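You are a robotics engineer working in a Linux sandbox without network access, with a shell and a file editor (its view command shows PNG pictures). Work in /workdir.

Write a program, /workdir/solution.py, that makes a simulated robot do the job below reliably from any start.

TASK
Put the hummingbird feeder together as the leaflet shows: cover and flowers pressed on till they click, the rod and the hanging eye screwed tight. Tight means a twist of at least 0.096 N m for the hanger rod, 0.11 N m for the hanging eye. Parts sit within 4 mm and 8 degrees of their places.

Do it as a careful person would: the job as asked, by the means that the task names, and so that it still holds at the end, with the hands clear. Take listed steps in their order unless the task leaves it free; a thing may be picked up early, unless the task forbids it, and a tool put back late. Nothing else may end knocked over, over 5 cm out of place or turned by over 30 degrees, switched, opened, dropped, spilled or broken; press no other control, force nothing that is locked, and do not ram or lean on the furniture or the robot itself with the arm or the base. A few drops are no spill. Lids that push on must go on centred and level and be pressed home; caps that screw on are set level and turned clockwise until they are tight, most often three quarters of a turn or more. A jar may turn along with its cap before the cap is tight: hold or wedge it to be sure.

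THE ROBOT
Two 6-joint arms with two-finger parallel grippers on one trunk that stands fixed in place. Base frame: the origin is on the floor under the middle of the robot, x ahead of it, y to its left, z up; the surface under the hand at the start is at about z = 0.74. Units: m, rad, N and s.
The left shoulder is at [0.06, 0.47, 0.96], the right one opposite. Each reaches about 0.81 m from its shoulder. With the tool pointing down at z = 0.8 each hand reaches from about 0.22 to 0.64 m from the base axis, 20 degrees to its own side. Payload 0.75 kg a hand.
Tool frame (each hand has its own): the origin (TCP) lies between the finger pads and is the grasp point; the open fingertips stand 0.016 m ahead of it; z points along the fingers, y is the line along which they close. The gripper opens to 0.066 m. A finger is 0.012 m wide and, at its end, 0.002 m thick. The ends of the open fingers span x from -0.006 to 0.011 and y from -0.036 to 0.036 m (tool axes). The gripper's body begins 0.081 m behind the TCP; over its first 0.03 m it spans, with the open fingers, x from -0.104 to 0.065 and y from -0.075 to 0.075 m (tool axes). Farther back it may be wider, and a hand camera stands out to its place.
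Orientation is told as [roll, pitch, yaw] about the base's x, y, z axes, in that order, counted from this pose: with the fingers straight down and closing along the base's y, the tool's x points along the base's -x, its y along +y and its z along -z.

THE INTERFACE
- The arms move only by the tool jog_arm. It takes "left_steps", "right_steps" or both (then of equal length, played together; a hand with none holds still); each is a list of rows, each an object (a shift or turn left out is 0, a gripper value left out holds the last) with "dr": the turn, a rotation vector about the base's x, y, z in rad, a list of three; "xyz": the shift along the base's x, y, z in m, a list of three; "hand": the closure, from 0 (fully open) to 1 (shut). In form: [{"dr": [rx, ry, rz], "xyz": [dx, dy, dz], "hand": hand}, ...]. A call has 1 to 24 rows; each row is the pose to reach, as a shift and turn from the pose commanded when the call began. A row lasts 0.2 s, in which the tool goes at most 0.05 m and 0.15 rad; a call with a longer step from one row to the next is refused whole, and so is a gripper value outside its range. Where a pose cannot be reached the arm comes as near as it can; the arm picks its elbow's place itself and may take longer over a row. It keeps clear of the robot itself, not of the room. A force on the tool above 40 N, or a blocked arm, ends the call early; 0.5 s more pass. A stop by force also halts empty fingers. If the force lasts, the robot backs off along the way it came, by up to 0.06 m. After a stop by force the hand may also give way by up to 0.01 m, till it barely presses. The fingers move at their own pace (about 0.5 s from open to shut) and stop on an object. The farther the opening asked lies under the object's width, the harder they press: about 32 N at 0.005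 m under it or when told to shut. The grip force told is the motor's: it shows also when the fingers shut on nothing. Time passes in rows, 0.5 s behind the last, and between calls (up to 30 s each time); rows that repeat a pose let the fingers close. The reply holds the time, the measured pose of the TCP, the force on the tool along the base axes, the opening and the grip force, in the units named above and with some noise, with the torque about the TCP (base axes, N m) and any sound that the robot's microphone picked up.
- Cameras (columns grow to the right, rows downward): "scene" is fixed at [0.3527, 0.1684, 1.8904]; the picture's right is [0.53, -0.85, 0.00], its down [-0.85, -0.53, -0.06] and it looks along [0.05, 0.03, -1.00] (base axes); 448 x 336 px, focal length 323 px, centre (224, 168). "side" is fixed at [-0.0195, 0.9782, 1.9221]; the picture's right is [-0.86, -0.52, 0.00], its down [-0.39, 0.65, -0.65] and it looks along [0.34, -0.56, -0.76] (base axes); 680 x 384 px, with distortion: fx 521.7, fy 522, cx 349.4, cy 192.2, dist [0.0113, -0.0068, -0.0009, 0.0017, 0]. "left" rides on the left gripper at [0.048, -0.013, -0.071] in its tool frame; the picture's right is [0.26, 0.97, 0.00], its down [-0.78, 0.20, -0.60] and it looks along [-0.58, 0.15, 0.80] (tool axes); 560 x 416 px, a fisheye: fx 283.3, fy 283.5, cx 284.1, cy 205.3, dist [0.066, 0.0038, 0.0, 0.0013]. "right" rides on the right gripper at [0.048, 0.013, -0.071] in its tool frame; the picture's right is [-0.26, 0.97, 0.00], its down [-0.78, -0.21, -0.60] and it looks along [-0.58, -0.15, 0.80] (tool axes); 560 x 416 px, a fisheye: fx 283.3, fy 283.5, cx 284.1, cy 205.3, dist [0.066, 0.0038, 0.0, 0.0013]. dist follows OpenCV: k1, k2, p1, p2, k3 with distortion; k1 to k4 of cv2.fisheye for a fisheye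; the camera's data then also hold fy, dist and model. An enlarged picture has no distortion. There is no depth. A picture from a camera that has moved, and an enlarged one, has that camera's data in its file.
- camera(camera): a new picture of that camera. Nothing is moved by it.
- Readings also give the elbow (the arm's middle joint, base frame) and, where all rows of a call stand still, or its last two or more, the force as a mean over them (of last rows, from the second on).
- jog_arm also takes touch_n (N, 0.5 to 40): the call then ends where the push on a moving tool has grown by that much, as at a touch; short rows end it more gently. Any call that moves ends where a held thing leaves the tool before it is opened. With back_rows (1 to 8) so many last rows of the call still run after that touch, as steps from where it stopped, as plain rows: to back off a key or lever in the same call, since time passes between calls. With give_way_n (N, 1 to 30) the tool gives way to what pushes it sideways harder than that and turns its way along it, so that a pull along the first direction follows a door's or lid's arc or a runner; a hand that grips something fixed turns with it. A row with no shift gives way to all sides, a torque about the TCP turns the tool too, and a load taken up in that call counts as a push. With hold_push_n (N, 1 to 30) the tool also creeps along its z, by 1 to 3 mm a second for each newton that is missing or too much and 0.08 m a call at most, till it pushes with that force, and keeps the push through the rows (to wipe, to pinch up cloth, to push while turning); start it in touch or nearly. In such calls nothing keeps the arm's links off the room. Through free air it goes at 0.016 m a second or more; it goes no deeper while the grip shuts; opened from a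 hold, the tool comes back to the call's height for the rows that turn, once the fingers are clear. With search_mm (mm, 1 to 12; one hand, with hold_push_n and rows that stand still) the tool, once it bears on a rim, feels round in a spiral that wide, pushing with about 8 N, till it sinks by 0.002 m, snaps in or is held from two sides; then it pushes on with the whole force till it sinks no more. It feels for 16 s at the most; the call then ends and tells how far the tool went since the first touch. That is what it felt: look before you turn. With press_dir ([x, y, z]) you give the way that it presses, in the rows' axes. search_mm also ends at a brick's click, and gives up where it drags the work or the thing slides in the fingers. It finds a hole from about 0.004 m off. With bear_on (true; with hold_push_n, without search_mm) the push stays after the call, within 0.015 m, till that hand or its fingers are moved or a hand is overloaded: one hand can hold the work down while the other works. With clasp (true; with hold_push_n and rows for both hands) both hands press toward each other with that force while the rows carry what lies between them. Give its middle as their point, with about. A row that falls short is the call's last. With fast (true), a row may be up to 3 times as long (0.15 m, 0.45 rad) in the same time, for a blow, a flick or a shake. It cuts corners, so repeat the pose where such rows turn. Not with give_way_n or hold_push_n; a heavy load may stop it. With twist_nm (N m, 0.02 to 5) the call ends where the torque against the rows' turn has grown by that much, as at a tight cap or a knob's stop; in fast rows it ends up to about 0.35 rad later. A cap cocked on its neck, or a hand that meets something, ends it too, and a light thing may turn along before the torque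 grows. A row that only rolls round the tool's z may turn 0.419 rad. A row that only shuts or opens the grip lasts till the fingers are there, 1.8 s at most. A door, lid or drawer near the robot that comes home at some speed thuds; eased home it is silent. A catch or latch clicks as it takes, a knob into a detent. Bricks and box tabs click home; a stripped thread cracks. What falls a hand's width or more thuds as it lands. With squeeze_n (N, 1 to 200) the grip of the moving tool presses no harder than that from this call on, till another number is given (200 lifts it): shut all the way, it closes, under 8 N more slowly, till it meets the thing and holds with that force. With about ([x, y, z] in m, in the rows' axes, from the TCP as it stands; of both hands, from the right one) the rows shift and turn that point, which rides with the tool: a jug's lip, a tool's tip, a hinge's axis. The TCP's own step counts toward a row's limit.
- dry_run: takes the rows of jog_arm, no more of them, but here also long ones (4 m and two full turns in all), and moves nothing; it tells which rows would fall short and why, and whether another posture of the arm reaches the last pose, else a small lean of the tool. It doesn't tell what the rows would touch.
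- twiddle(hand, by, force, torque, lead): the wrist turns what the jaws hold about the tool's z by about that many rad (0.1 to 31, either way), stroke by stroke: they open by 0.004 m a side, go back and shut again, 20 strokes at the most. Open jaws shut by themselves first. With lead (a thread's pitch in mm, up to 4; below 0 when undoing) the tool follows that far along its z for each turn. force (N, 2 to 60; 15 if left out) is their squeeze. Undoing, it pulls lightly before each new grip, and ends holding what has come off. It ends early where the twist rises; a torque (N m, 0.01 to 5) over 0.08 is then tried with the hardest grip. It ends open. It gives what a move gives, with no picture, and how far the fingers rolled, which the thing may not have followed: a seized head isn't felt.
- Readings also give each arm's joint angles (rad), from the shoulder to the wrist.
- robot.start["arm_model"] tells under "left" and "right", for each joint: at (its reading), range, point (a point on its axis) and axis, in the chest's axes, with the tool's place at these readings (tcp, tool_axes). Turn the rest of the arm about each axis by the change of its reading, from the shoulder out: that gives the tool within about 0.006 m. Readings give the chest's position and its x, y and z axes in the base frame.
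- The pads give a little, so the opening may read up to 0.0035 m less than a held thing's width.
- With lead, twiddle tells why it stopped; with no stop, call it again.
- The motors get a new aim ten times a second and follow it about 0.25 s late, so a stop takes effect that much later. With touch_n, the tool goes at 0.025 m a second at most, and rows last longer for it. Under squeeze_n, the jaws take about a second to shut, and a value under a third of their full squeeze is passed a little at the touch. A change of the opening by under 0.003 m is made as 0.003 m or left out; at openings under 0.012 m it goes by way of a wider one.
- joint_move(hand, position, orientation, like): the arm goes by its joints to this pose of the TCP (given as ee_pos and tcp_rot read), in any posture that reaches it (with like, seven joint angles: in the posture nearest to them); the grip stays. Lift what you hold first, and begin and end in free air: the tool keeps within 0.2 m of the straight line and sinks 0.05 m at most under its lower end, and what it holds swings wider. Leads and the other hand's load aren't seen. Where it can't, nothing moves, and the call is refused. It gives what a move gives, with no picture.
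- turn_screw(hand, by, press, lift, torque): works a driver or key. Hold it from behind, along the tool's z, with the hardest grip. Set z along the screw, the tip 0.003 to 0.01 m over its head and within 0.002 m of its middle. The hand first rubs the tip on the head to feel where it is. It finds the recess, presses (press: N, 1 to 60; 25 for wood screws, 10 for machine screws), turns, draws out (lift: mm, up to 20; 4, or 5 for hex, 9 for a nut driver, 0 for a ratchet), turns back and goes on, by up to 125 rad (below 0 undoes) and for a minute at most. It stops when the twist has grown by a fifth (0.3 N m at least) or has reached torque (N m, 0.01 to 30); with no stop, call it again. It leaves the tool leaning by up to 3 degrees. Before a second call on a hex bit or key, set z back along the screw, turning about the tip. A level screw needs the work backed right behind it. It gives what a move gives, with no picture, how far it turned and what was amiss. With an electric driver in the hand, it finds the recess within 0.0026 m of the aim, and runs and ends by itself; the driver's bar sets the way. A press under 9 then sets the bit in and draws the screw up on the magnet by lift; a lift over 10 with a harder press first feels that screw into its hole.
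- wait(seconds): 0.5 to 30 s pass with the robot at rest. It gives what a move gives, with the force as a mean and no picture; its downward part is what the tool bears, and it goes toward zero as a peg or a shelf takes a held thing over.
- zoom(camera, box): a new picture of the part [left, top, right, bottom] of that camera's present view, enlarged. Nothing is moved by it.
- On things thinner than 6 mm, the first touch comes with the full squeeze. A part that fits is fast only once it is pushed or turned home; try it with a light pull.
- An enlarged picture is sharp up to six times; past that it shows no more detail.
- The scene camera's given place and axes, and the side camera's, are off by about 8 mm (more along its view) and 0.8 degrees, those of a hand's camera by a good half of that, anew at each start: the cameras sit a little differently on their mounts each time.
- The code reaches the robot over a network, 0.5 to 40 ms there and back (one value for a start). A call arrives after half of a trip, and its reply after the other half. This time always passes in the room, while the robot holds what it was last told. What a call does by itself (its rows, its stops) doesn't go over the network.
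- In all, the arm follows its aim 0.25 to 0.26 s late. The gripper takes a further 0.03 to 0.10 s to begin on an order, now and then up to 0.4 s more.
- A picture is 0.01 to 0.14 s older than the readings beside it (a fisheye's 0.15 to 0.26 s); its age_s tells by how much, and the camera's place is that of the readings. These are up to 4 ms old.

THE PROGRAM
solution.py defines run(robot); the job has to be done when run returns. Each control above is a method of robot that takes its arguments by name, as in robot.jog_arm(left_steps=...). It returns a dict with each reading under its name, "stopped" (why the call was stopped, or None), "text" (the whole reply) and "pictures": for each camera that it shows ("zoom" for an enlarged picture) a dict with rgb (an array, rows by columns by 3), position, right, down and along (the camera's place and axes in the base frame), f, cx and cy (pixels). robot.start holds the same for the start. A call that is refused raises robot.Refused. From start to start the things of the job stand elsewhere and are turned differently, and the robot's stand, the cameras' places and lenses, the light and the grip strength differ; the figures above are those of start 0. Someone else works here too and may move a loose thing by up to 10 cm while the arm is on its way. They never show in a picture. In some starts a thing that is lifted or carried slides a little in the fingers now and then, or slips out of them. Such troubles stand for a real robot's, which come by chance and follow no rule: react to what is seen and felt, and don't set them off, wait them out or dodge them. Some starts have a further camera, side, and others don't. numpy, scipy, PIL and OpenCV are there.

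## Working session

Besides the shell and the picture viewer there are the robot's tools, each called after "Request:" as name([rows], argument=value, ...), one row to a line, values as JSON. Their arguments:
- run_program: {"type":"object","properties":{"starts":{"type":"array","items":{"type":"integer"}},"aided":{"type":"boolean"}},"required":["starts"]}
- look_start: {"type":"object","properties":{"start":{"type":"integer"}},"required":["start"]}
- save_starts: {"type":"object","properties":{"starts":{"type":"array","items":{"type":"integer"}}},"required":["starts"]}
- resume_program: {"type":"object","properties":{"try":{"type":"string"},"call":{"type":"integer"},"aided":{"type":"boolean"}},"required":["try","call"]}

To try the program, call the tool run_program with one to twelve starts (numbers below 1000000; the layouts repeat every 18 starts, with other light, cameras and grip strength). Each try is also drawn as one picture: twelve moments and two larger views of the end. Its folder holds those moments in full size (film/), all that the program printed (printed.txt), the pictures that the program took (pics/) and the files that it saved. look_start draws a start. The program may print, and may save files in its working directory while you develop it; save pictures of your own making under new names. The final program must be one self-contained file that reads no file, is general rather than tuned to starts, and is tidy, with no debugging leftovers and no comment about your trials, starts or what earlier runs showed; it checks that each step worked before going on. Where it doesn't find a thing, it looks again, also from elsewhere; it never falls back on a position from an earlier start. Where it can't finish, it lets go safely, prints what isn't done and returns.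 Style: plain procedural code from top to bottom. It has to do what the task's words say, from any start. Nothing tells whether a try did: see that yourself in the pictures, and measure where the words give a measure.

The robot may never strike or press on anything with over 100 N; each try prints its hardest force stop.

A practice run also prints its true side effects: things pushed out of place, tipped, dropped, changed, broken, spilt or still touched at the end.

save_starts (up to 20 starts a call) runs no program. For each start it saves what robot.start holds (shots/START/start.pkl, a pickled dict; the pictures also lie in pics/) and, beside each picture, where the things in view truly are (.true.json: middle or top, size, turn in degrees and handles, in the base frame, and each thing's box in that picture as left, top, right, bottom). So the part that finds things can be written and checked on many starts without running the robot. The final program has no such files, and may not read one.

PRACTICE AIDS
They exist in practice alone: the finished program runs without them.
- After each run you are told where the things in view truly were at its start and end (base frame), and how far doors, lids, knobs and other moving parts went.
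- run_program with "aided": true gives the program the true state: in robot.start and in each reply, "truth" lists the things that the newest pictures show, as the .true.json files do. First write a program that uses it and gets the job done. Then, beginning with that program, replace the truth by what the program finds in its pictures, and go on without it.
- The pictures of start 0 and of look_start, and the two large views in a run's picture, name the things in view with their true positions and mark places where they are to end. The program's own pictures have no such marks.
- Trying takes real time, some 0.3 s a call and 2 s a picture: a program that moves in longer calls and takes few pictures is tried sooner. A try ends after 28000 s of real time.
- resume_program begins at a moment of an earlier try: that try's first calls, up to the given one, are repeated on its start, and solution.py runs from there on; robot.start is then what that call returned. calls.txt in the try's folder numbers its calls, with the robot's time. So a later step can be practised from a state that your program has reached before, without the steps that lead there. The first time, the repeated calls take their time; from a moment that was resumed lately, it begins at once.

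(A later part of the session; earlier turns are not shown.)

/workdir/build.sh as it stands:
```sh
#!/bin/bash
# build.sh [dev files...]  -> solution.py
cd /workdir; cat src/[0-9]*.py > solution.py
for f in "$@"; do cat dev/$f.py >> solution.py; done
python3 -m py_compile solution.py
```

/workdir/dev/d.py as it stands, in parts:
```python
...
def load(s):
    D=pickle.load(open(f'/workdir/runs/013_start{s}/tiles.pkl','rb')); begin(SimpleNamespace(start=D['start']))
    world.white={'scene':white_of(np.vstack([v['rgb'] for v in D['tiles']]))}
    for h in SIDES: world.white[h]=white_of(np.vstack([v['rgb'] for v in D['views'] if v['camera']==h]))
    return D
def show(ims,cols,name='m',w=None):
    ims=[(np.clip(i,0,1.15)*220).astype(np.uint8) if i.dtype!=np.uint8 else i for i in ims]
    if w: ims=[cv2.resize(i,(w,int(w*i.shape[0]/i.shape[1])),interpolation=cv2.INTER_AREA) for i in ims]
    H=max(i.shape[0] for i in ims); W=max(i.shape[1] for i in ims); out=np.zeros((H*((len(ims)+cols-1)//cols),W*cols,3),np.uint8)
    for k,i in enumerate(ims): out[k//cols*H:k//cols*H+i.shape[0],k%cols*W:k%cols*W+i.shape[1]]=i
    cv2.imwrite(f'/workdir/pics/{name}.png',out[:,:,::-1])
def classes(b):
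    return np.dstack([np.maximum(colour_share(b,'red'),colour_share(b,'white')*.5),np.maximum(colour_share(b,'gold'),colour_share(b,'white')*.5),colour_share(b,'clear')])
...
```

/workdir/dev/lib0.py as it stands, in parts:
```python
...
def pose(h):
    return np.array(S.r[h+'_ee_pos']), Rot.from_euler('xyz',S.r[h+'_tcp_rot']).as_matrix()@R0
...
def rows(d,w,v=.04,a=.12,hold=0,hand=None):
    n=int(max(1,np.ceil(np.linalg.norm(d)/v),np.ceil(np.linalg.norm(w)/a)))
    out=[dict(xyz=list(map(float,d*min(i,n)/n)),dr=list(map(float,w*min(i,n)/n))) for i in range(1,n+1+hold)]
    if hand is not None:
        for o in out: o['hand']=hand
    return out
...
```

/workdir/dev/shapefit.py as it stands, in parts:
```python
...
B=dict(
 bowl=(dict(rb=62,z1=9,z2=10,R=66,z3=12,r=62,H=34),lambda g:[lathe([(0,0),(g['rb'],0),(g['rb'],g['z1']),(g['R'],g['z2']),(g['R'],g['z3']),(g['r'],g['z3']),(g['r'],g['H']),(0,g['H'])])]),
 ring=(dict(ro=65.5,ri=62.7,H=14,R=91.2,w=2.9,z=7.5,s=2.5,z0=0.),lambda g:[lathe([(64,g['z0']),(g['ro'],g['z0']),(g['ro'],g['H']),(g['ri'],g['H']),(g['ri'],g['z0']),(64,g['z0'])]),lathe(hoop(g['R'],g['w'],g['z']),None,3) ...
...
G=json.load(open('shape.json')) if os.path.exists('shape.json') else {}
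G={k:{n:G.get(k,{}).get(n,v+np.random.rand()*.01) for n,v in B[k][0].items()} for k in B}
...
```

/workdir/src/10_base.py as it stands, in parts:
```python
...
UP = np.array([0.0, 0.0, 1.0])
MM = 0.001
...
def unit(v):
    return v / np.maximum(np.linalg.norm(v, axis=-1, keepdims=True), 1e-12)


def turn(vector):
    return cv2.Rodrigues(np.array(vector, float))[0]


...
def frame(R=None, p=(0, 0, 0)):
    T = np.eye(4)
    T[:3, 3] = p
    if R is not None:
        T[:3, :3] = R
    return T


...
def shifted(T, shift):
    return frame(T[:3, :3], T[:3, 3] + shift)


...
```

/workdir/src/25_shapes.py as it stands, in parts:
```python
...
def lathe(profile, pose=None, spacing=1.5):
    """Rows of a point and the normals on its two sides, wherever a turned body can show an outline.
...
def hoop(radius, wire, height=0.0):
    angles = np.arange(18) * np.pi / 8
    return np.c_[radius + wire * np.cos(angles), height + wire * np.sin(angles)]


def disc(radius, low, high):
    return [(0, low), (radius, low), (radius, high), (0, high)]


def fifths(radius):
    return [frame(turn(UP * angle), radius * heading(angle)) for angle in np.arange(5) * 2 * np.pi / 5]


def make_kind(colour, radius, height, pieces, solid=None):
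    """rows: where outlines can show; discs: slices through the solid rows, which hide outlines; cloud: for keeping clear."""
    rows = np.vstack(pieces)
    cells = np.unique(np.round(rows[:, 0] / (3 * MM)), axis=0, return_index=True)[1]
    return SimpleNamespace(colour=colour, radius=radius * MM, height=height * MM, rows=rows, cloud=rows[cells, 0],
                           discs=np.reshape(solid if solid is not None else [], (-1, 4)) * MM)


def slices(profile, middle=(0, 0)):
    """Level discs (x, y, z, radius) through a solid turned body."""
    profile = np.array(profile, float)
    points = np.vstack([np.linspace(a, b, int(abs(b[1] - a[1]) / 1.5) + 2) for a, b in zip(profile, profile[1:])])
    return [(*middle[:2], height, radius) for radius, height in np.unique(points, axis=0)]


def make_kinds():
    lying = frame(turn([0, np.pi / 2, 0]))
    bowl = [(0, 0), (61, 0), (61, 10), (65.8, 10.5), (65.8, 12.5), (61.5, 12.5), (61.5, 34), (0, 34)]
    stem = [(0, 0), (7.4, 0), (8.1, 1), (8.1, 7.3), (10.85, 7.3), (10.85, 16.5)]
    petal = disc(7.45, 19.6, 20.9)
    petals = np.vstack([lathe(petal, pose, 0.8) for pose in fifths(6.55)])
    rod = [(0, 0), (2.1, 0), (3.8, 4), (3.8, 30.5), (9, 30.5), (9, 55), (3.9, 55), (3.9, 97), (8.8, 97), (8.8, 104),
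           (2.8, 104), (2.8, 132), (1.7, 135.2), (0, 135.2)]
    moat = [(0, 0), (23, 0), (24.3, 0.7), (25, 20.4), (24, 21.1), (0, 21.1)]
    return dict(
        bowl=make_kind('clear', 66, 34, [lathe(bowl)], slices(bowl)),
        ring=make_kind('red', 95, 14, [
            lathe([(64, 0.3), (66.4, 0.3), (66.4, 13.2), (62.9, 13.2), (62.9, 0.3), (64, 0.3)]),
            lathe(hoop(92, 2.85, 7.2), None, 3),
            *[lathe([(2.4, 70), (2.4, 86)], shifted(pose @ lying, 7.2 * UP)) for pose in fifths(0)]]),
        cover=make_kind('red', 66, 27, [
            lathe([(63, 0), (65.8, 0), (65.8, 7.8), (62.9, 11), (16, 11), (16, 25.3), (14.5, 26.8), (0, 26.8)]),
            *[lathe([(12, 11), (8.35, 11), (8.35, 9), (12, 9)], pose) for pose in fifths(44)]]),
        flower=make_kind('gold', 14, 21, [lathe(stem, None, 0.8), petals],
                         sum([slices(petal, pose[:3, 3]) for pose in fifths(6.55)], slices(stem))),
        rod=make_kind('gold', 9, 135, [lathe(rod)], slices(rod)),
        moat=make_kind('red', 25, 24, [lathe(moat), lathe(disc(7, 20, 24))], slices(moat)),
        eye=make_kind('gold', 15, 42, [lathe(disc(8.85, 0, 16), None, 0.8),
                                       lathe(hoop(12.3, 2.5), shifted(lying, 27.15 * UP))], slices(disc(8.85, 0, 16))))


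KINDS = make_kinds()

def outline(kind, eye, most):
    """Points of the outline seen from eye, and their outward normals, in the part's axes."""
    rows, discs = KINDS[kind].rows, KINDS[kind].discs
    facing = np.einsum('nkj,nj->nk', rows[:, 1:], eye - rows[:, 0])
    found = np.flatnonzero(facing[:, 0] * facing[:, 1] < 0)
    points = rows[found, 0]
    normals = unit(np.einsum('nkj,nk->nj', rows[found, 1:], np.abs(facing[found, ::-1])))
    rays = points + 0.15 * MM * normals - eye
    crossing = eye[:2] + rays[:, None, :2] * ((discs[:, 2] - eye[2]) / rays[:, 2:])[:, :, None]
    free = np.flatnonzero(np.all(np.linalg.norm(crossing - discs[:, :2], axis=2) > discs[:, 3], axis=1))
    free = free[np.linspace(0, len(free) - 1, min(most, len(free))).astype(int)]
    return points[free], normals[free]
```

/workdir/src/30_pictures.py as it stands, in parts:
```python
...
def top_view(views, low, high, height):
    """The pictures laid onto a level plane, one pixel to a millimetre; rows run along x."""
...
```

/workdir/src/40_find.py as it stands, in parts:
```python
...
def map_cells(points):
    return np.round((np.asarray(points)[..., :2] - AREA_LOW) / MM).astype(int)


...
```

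View /workdir/pics/m.png

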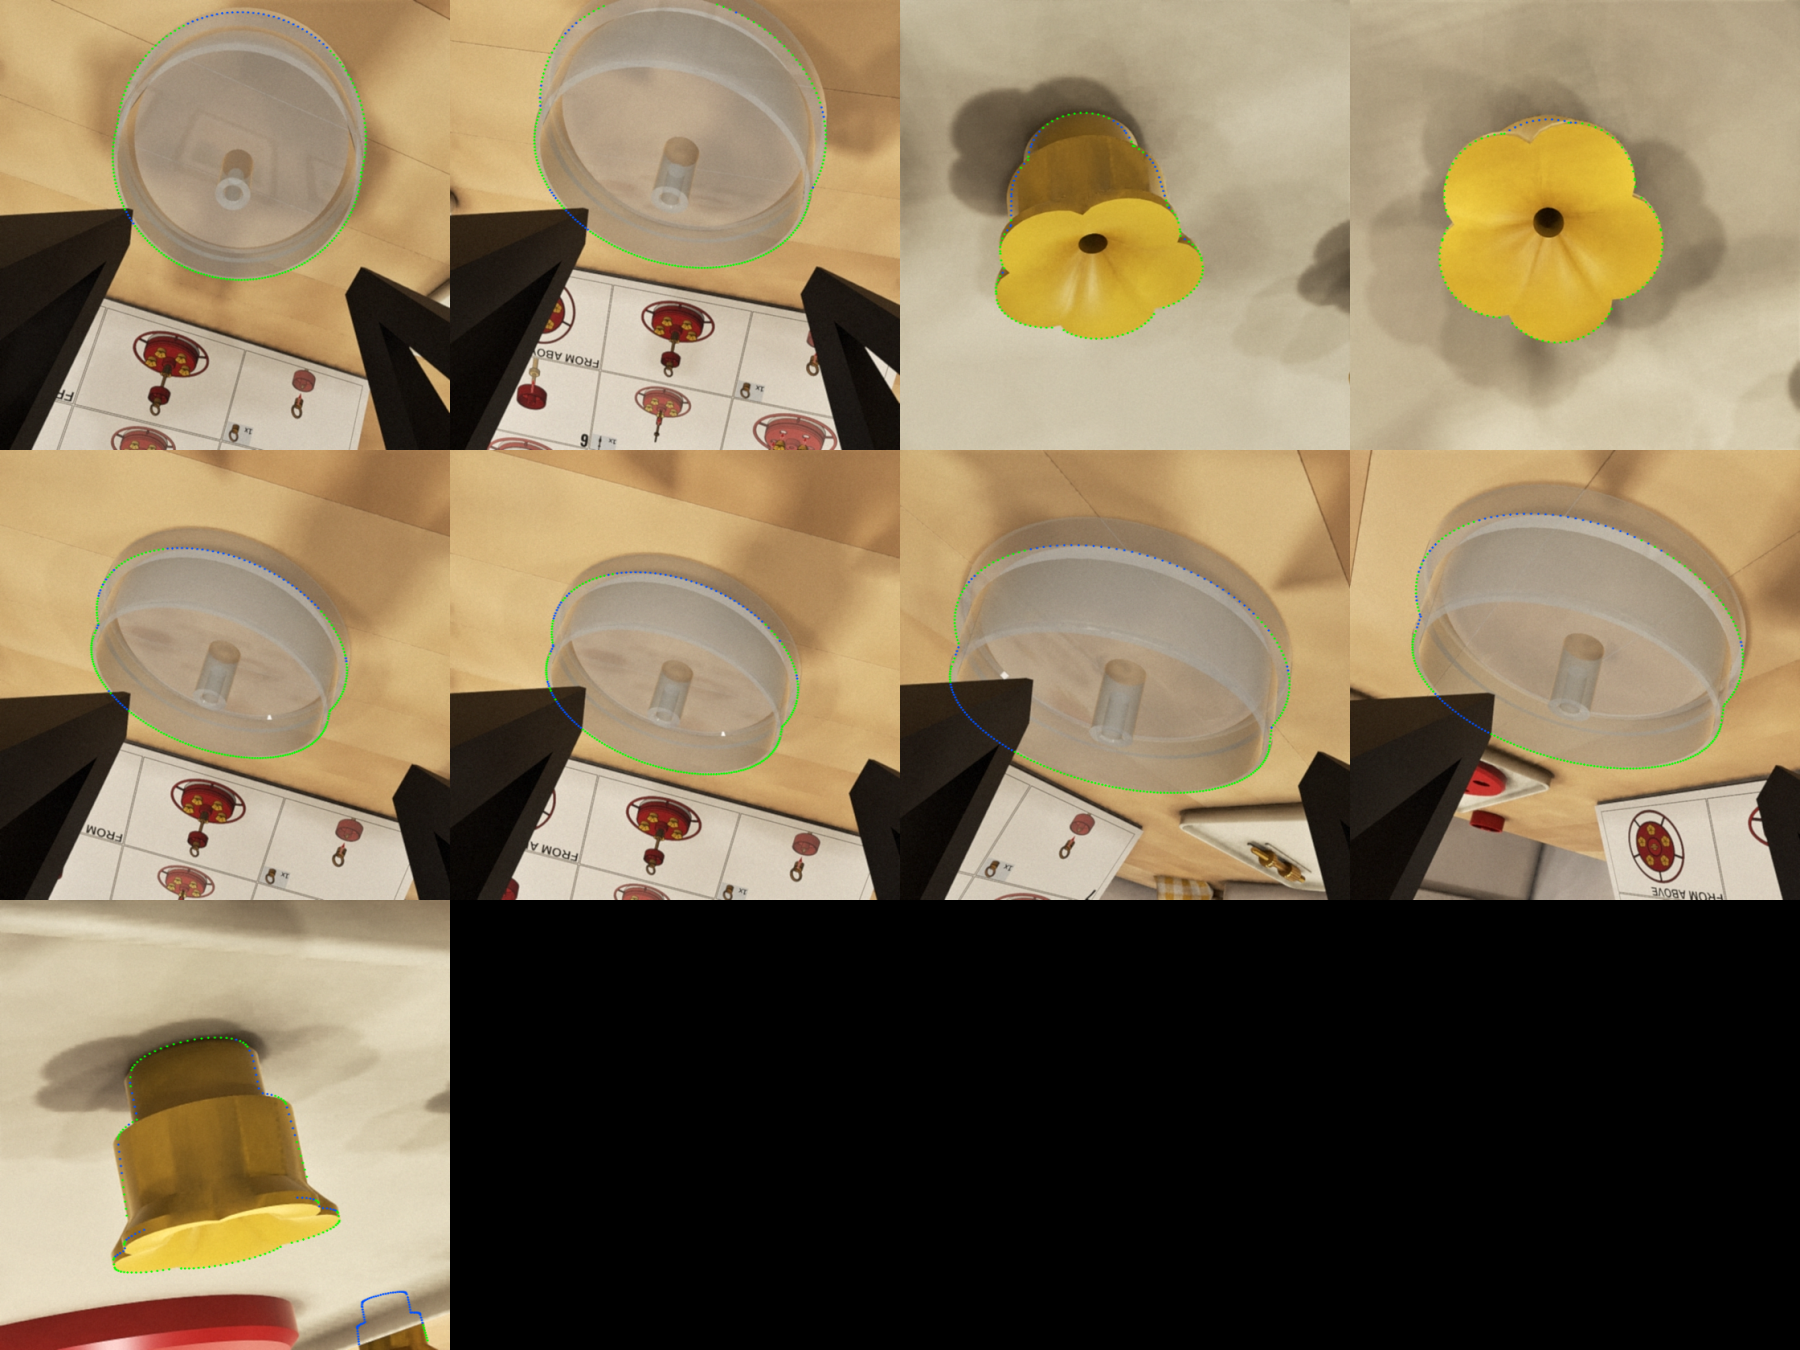

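```bash
cd /workdir/src; python3 - <<'E'
s=open('25_shapes.py').read()
s=s.replace("def make_kind(colour, radius, height, pieces, solid=None):","def make_kind(colour, radius, height, pieces, solid=(), sheen=0.0):")
s=s.replace('''    """rows: where outlines can show; discs: slices through the solid rows, which hide outlines; cloud: for keeping clear."""''','''    """solid holds the slices that hide outlines; a face seen at a cosine under sheen is too pale to measure."""''')
s=s.replace("discs=np.reshape(solid if solid is not None else [], (-1, 4)) * MM)","discs=np.reshape(solid, (-1, 4)) * MM, sheen=sheen)")
s=s.replace("slices(stem))),","slices(stem)), 0.3),").replace("for pose in fifths(44)]]),","for pose in fifths(44)]], sheen=0.15),").replace("slices(moat)),","slices(moat), 0.15),")
s=s.replace("facing = np.einsum('nkj,nj->nk', rows[:, 1:], eye - rows[:, 0])\n    found = np.flatnonzero(facing[:, 0] * facing[:, 1] < 0)","facing = np.einsum('nkj,nj->nk', rows[:, 1:], unit(eye - rows[:, 0]))\n    found = np.flatnonzero((facing.min(axis=1) < 0) & (facing.max(axis=1) > KINDS[kind].sheen))")
s=s.replace("bowl = [(0, 0), (61, 0), (61, 10), (65.8, 10.5), (65.8, 12.5), (61.5, 12.5), (61.5, 34), (0, 34)]","bowl = [(61.4, 11.5), (66, 11.5), (66, 12.2), (61.4, 12.2), (61.4, 34), (0, 34)]")
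open('25_shapes.py','w').write(s)
s=open('../dev/shapefit.py').read()
s=s.replace("[(0,0),(g['rb'],0),(g['rb'],g['z1']),(g['R'],g['z2'])","[(60,g['z2']),(g['R'],g['z2'])")
open('../dev/shapefit.py','w').write(s)
import json; G=json.load(open('../dev/shape.json')); del G['flower'],G['bowl']; json.dump(G,open('../dev/shape.json','w'))
E
../build.sh tail; cd ../dev; python3 shapefit.py 2.2 >/dev/null 2>&1; python3 shapefit.py 2.2 rod moat cover
```

```text
bowl rb=62.00 z1=9.01 z2=11.39 R=65.88 z3=13.19 r=61.34 H=34.50 | med 0.11 mad 0.41
ring ro=66.38 ri=62.86 H=14.60 R=91.97 w=2.83 z=8.71 s=2.41 z0=1.79 | med 0.01 mad 0.28
cover R=65.84 z1=7.62 r=62.91 h=10.93 rh=8.39 t=9.30 Rh=43.94 hub=16.59 H=26.57 | med -0.01 mad 0.16
flower r0=5.34 rs=7.35 zs=8.42 rb=10.49 rt=10.85 rp=7.36 Rp=6.63 pz=20.89 H=21.90 | med 0.00 mad 0.17
rod r0=1.98 t1=3.79 z1=31.27 k=9.01 z2=55.05 s=3.79 z3=97.24 c=8.71 z4=103.59 t2=2.74 L=135.45 | med 0.07 mad 0.49
moat r0=23.85 R=24.75 Rt=25.00 H=20.71 r1=23.84 | med -0.06 mad 0.24
eye r=8.79 h=16.00 R=12.29 w=2.48 z=27.41 | med -0.01 mad 0.32
[0.0735 0.0647 0.0731] [0.1969 0.2233 0.2153]
cam t [[-7.6, 2.5, 2.8], [0.9, 2.1, 4.8], [-2.7, -2.9, 1.2], [-0.2, 0.3, 0.2], [-2.4, 1.2, 1.4], [-0.2, 1.1, -0.1], [-0.1, 1.5, 0.8], [1.8, -2.6, -3.8]]
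```

```bash
cd /workdir/src; python3 - <<'E'
s=open('25_shapes.py').read()
a=s.index('def make_kinds'); b=s.index('KINDS = make_kinds')
s=s[:a]+'''def make_kinds():
    lying = frame(turn([0, np.pi / 2, 0]))
    bowl = [(61.4, 10.8), (65.9, 10.8), (65.9, 12.6), (61.4, 12.6), (61.4, 34), (0, 34)]
    stem = [(0, 0), (7.3, 0), (8, 0.8), (8, 7.5), (10.6, 7.5), (10.8, 16.5)]
    petal = disc(7.4, 20, 21)
    rod = [(0, 0), (2, 0), (3.8, 4), (3.8, 31), (9, 31), (9, 55), (3.8, 55), (3.8, 97.1), (8.8, 97.1), (8.8, 103.6),
           (2.75, 103.6), (2.75, 132), (1.7, 135.3), (0, 135.3)]
    moat = [(0, 0), (23.9, 0), (24.8, 0.7), (25, 20.2), (23.9, 20.9), (0, 20.9)]
    return dict(
        bowl=make_kind('clear', 66, 34, [lathe(bowl)], slices(bowl)),
        ring=make_kind('red', 95, 14, [
            lathe([(64, 0.4), (66.4, 0.4), (66.4, 13.3), (62.9, 13.3), (62.9, 0.4), (64, 0.4)]),
            lathe(hoop(92, 2.85, 7.3), None, 3),
            *[lathe([(2.4, 70), (2.4, 86)], shifted(pose @ lying, 7.3 * UP)) for pose in fifths(0)]]),
        cover=make_kind('red', 66, 27, [
            lathe([(63, 0), (65.9, 0), (65.9, 7.7), (62.9, 11), (16, 11), (16, 25.3), (14.5, 26.8), (0, 26.8)]),
            *[lathe([(12, 11), (8.4, 11), (8.4, 9.3), (12, 9.3)], pose) for pose in fifths(44)]], sheen=0.15),
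        flower=make_kind('gold', 14, 21, [lathe(stem, None, 0.8), *[lathe(petal, pose, 0.8) for pose in fifths(6.6)]],
                         sum([slices(petal, pose[:3, 3]) for pose in fifths(6.6)], slices(stem)), 0.3),
        rod=make_kind('gold', 9, 135, [lathe(rod)], slices(rod)),
        moat=make_kind('red', 25, 24, [lathe(moat), lathe(disc(7, 20, 24))], slices(moat), 0.15),
        eye=make_kind('gold', 15, 42, [lathe(disc(8.8, 0, 16), None, 0.8),
                                       lathe(hoop(12.3, 2.5), shifted(lying, 27.3 * UP))], slices(disc(8.8, 0, 16))))


'''+s[b:]
open('25_shapes.py','w').write(s)
E
../build.sh tail; cd ../dev; python3 t2.py 2.2 | grep -v support; cat > t1.py <<'E'
from d import *
ims=[]
for s in (6,0,15):
    D=load(s); im=top_view(D['tiles'],(.22,-.45),(.82,.76),.755); r=[t for t in D['truth'] if 'rod' in t['name']][0]['centre']; c=map_cells(r)
    im=im[c[0]-40:c[0]+50,c[1]-100:c[1]+100]; ims+=[cv2.resize(i,None,fx=3,fy=3) for i in (im,classes(im))]; print(im[30:70,100][im[30:70,100,2].argmin()])
show(ims,2)
E
python3 t1.py
```

```text
0 10 mean [3.2076 1.6797 1.5468] dev [2.6 0.  1.3 1.4 0.7 0.8 0.5 0.1 0.6 0.6] z [0.9 2.3 2.8 0.7 1.4 1.6 1.3 1.7 2.4 1.5]
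5 10 mean [-2.2705 -2.3748  2.5263] dev [1.3 0.3 0.4 0.7 0.6 0.3 0.4 0.2 0.6 0.3] z [2.8 2.6 2.3 2.7 2.5 2.6 2.5 2.3 2.9 1.6]
6 9 mean [1.7878 1.4467 1.4184] dev [  1.8   0.5   0.6   0.5   0.3   0.4   1.1 386.5   0.2] z [1.1 1.6 1.4 2.3 1.4 1.2 1.  2.2 0.6]
12 10 mean [-0.2065 -0.4796 -0.5932] dev [3.3 0.3 1.7 2.6 0.4 0.5 0.5 0.2 0.3 1.6] z [-2.5 -0.6 -0.6 -4.   0.  -0.2  0.5 -0.8 -0.6  0.1]
13 10 mean [-0.4501 -0.0775  0.5978] dev [1.5 0.5 0.4 1.9 0.4 0.1 0.2 0.5 0.3 0.5] z [0.6 1.  1.  0.7 0.6 0.6 0.5 0.4 0.5 0.1]
14 10 mean [-3.4808 -4.1807  0.6659] dev [3.1 1.1 0.9 2.7 0.6 1.  1.1 0.4 1.1 0.3] z [ 0.4  0.4 -0.  -0.1  1.2  0.9  1.2  1.3  1.4  0.2]
15 10 mean [ 3.3859  6.1642 -0.7203] dev [4.6 0.3 1.3 5.  0.5 1.5 1.6 1.7 0.9 0.7] z [-0.9 -0.8 -1.1 -1.6 -0.6 -0.4 -0.2 -0.5 -0.3 -1.3]
17 9 mean [-0.6436  0.4474 -0.1759] dev [1.6 0.9 0.7 0.6 0.6 0.1 0.2 0.4 0.7 0.1] z [-2.  -0.1  0.6 -2.3 -0.2 -0.2 -0.1  0.  -0.  -0.6]
[0.4189 0.318  0.1468]
[0.3669 0.2365 0.0811]
[0.4277 0.286  0.0847]
```

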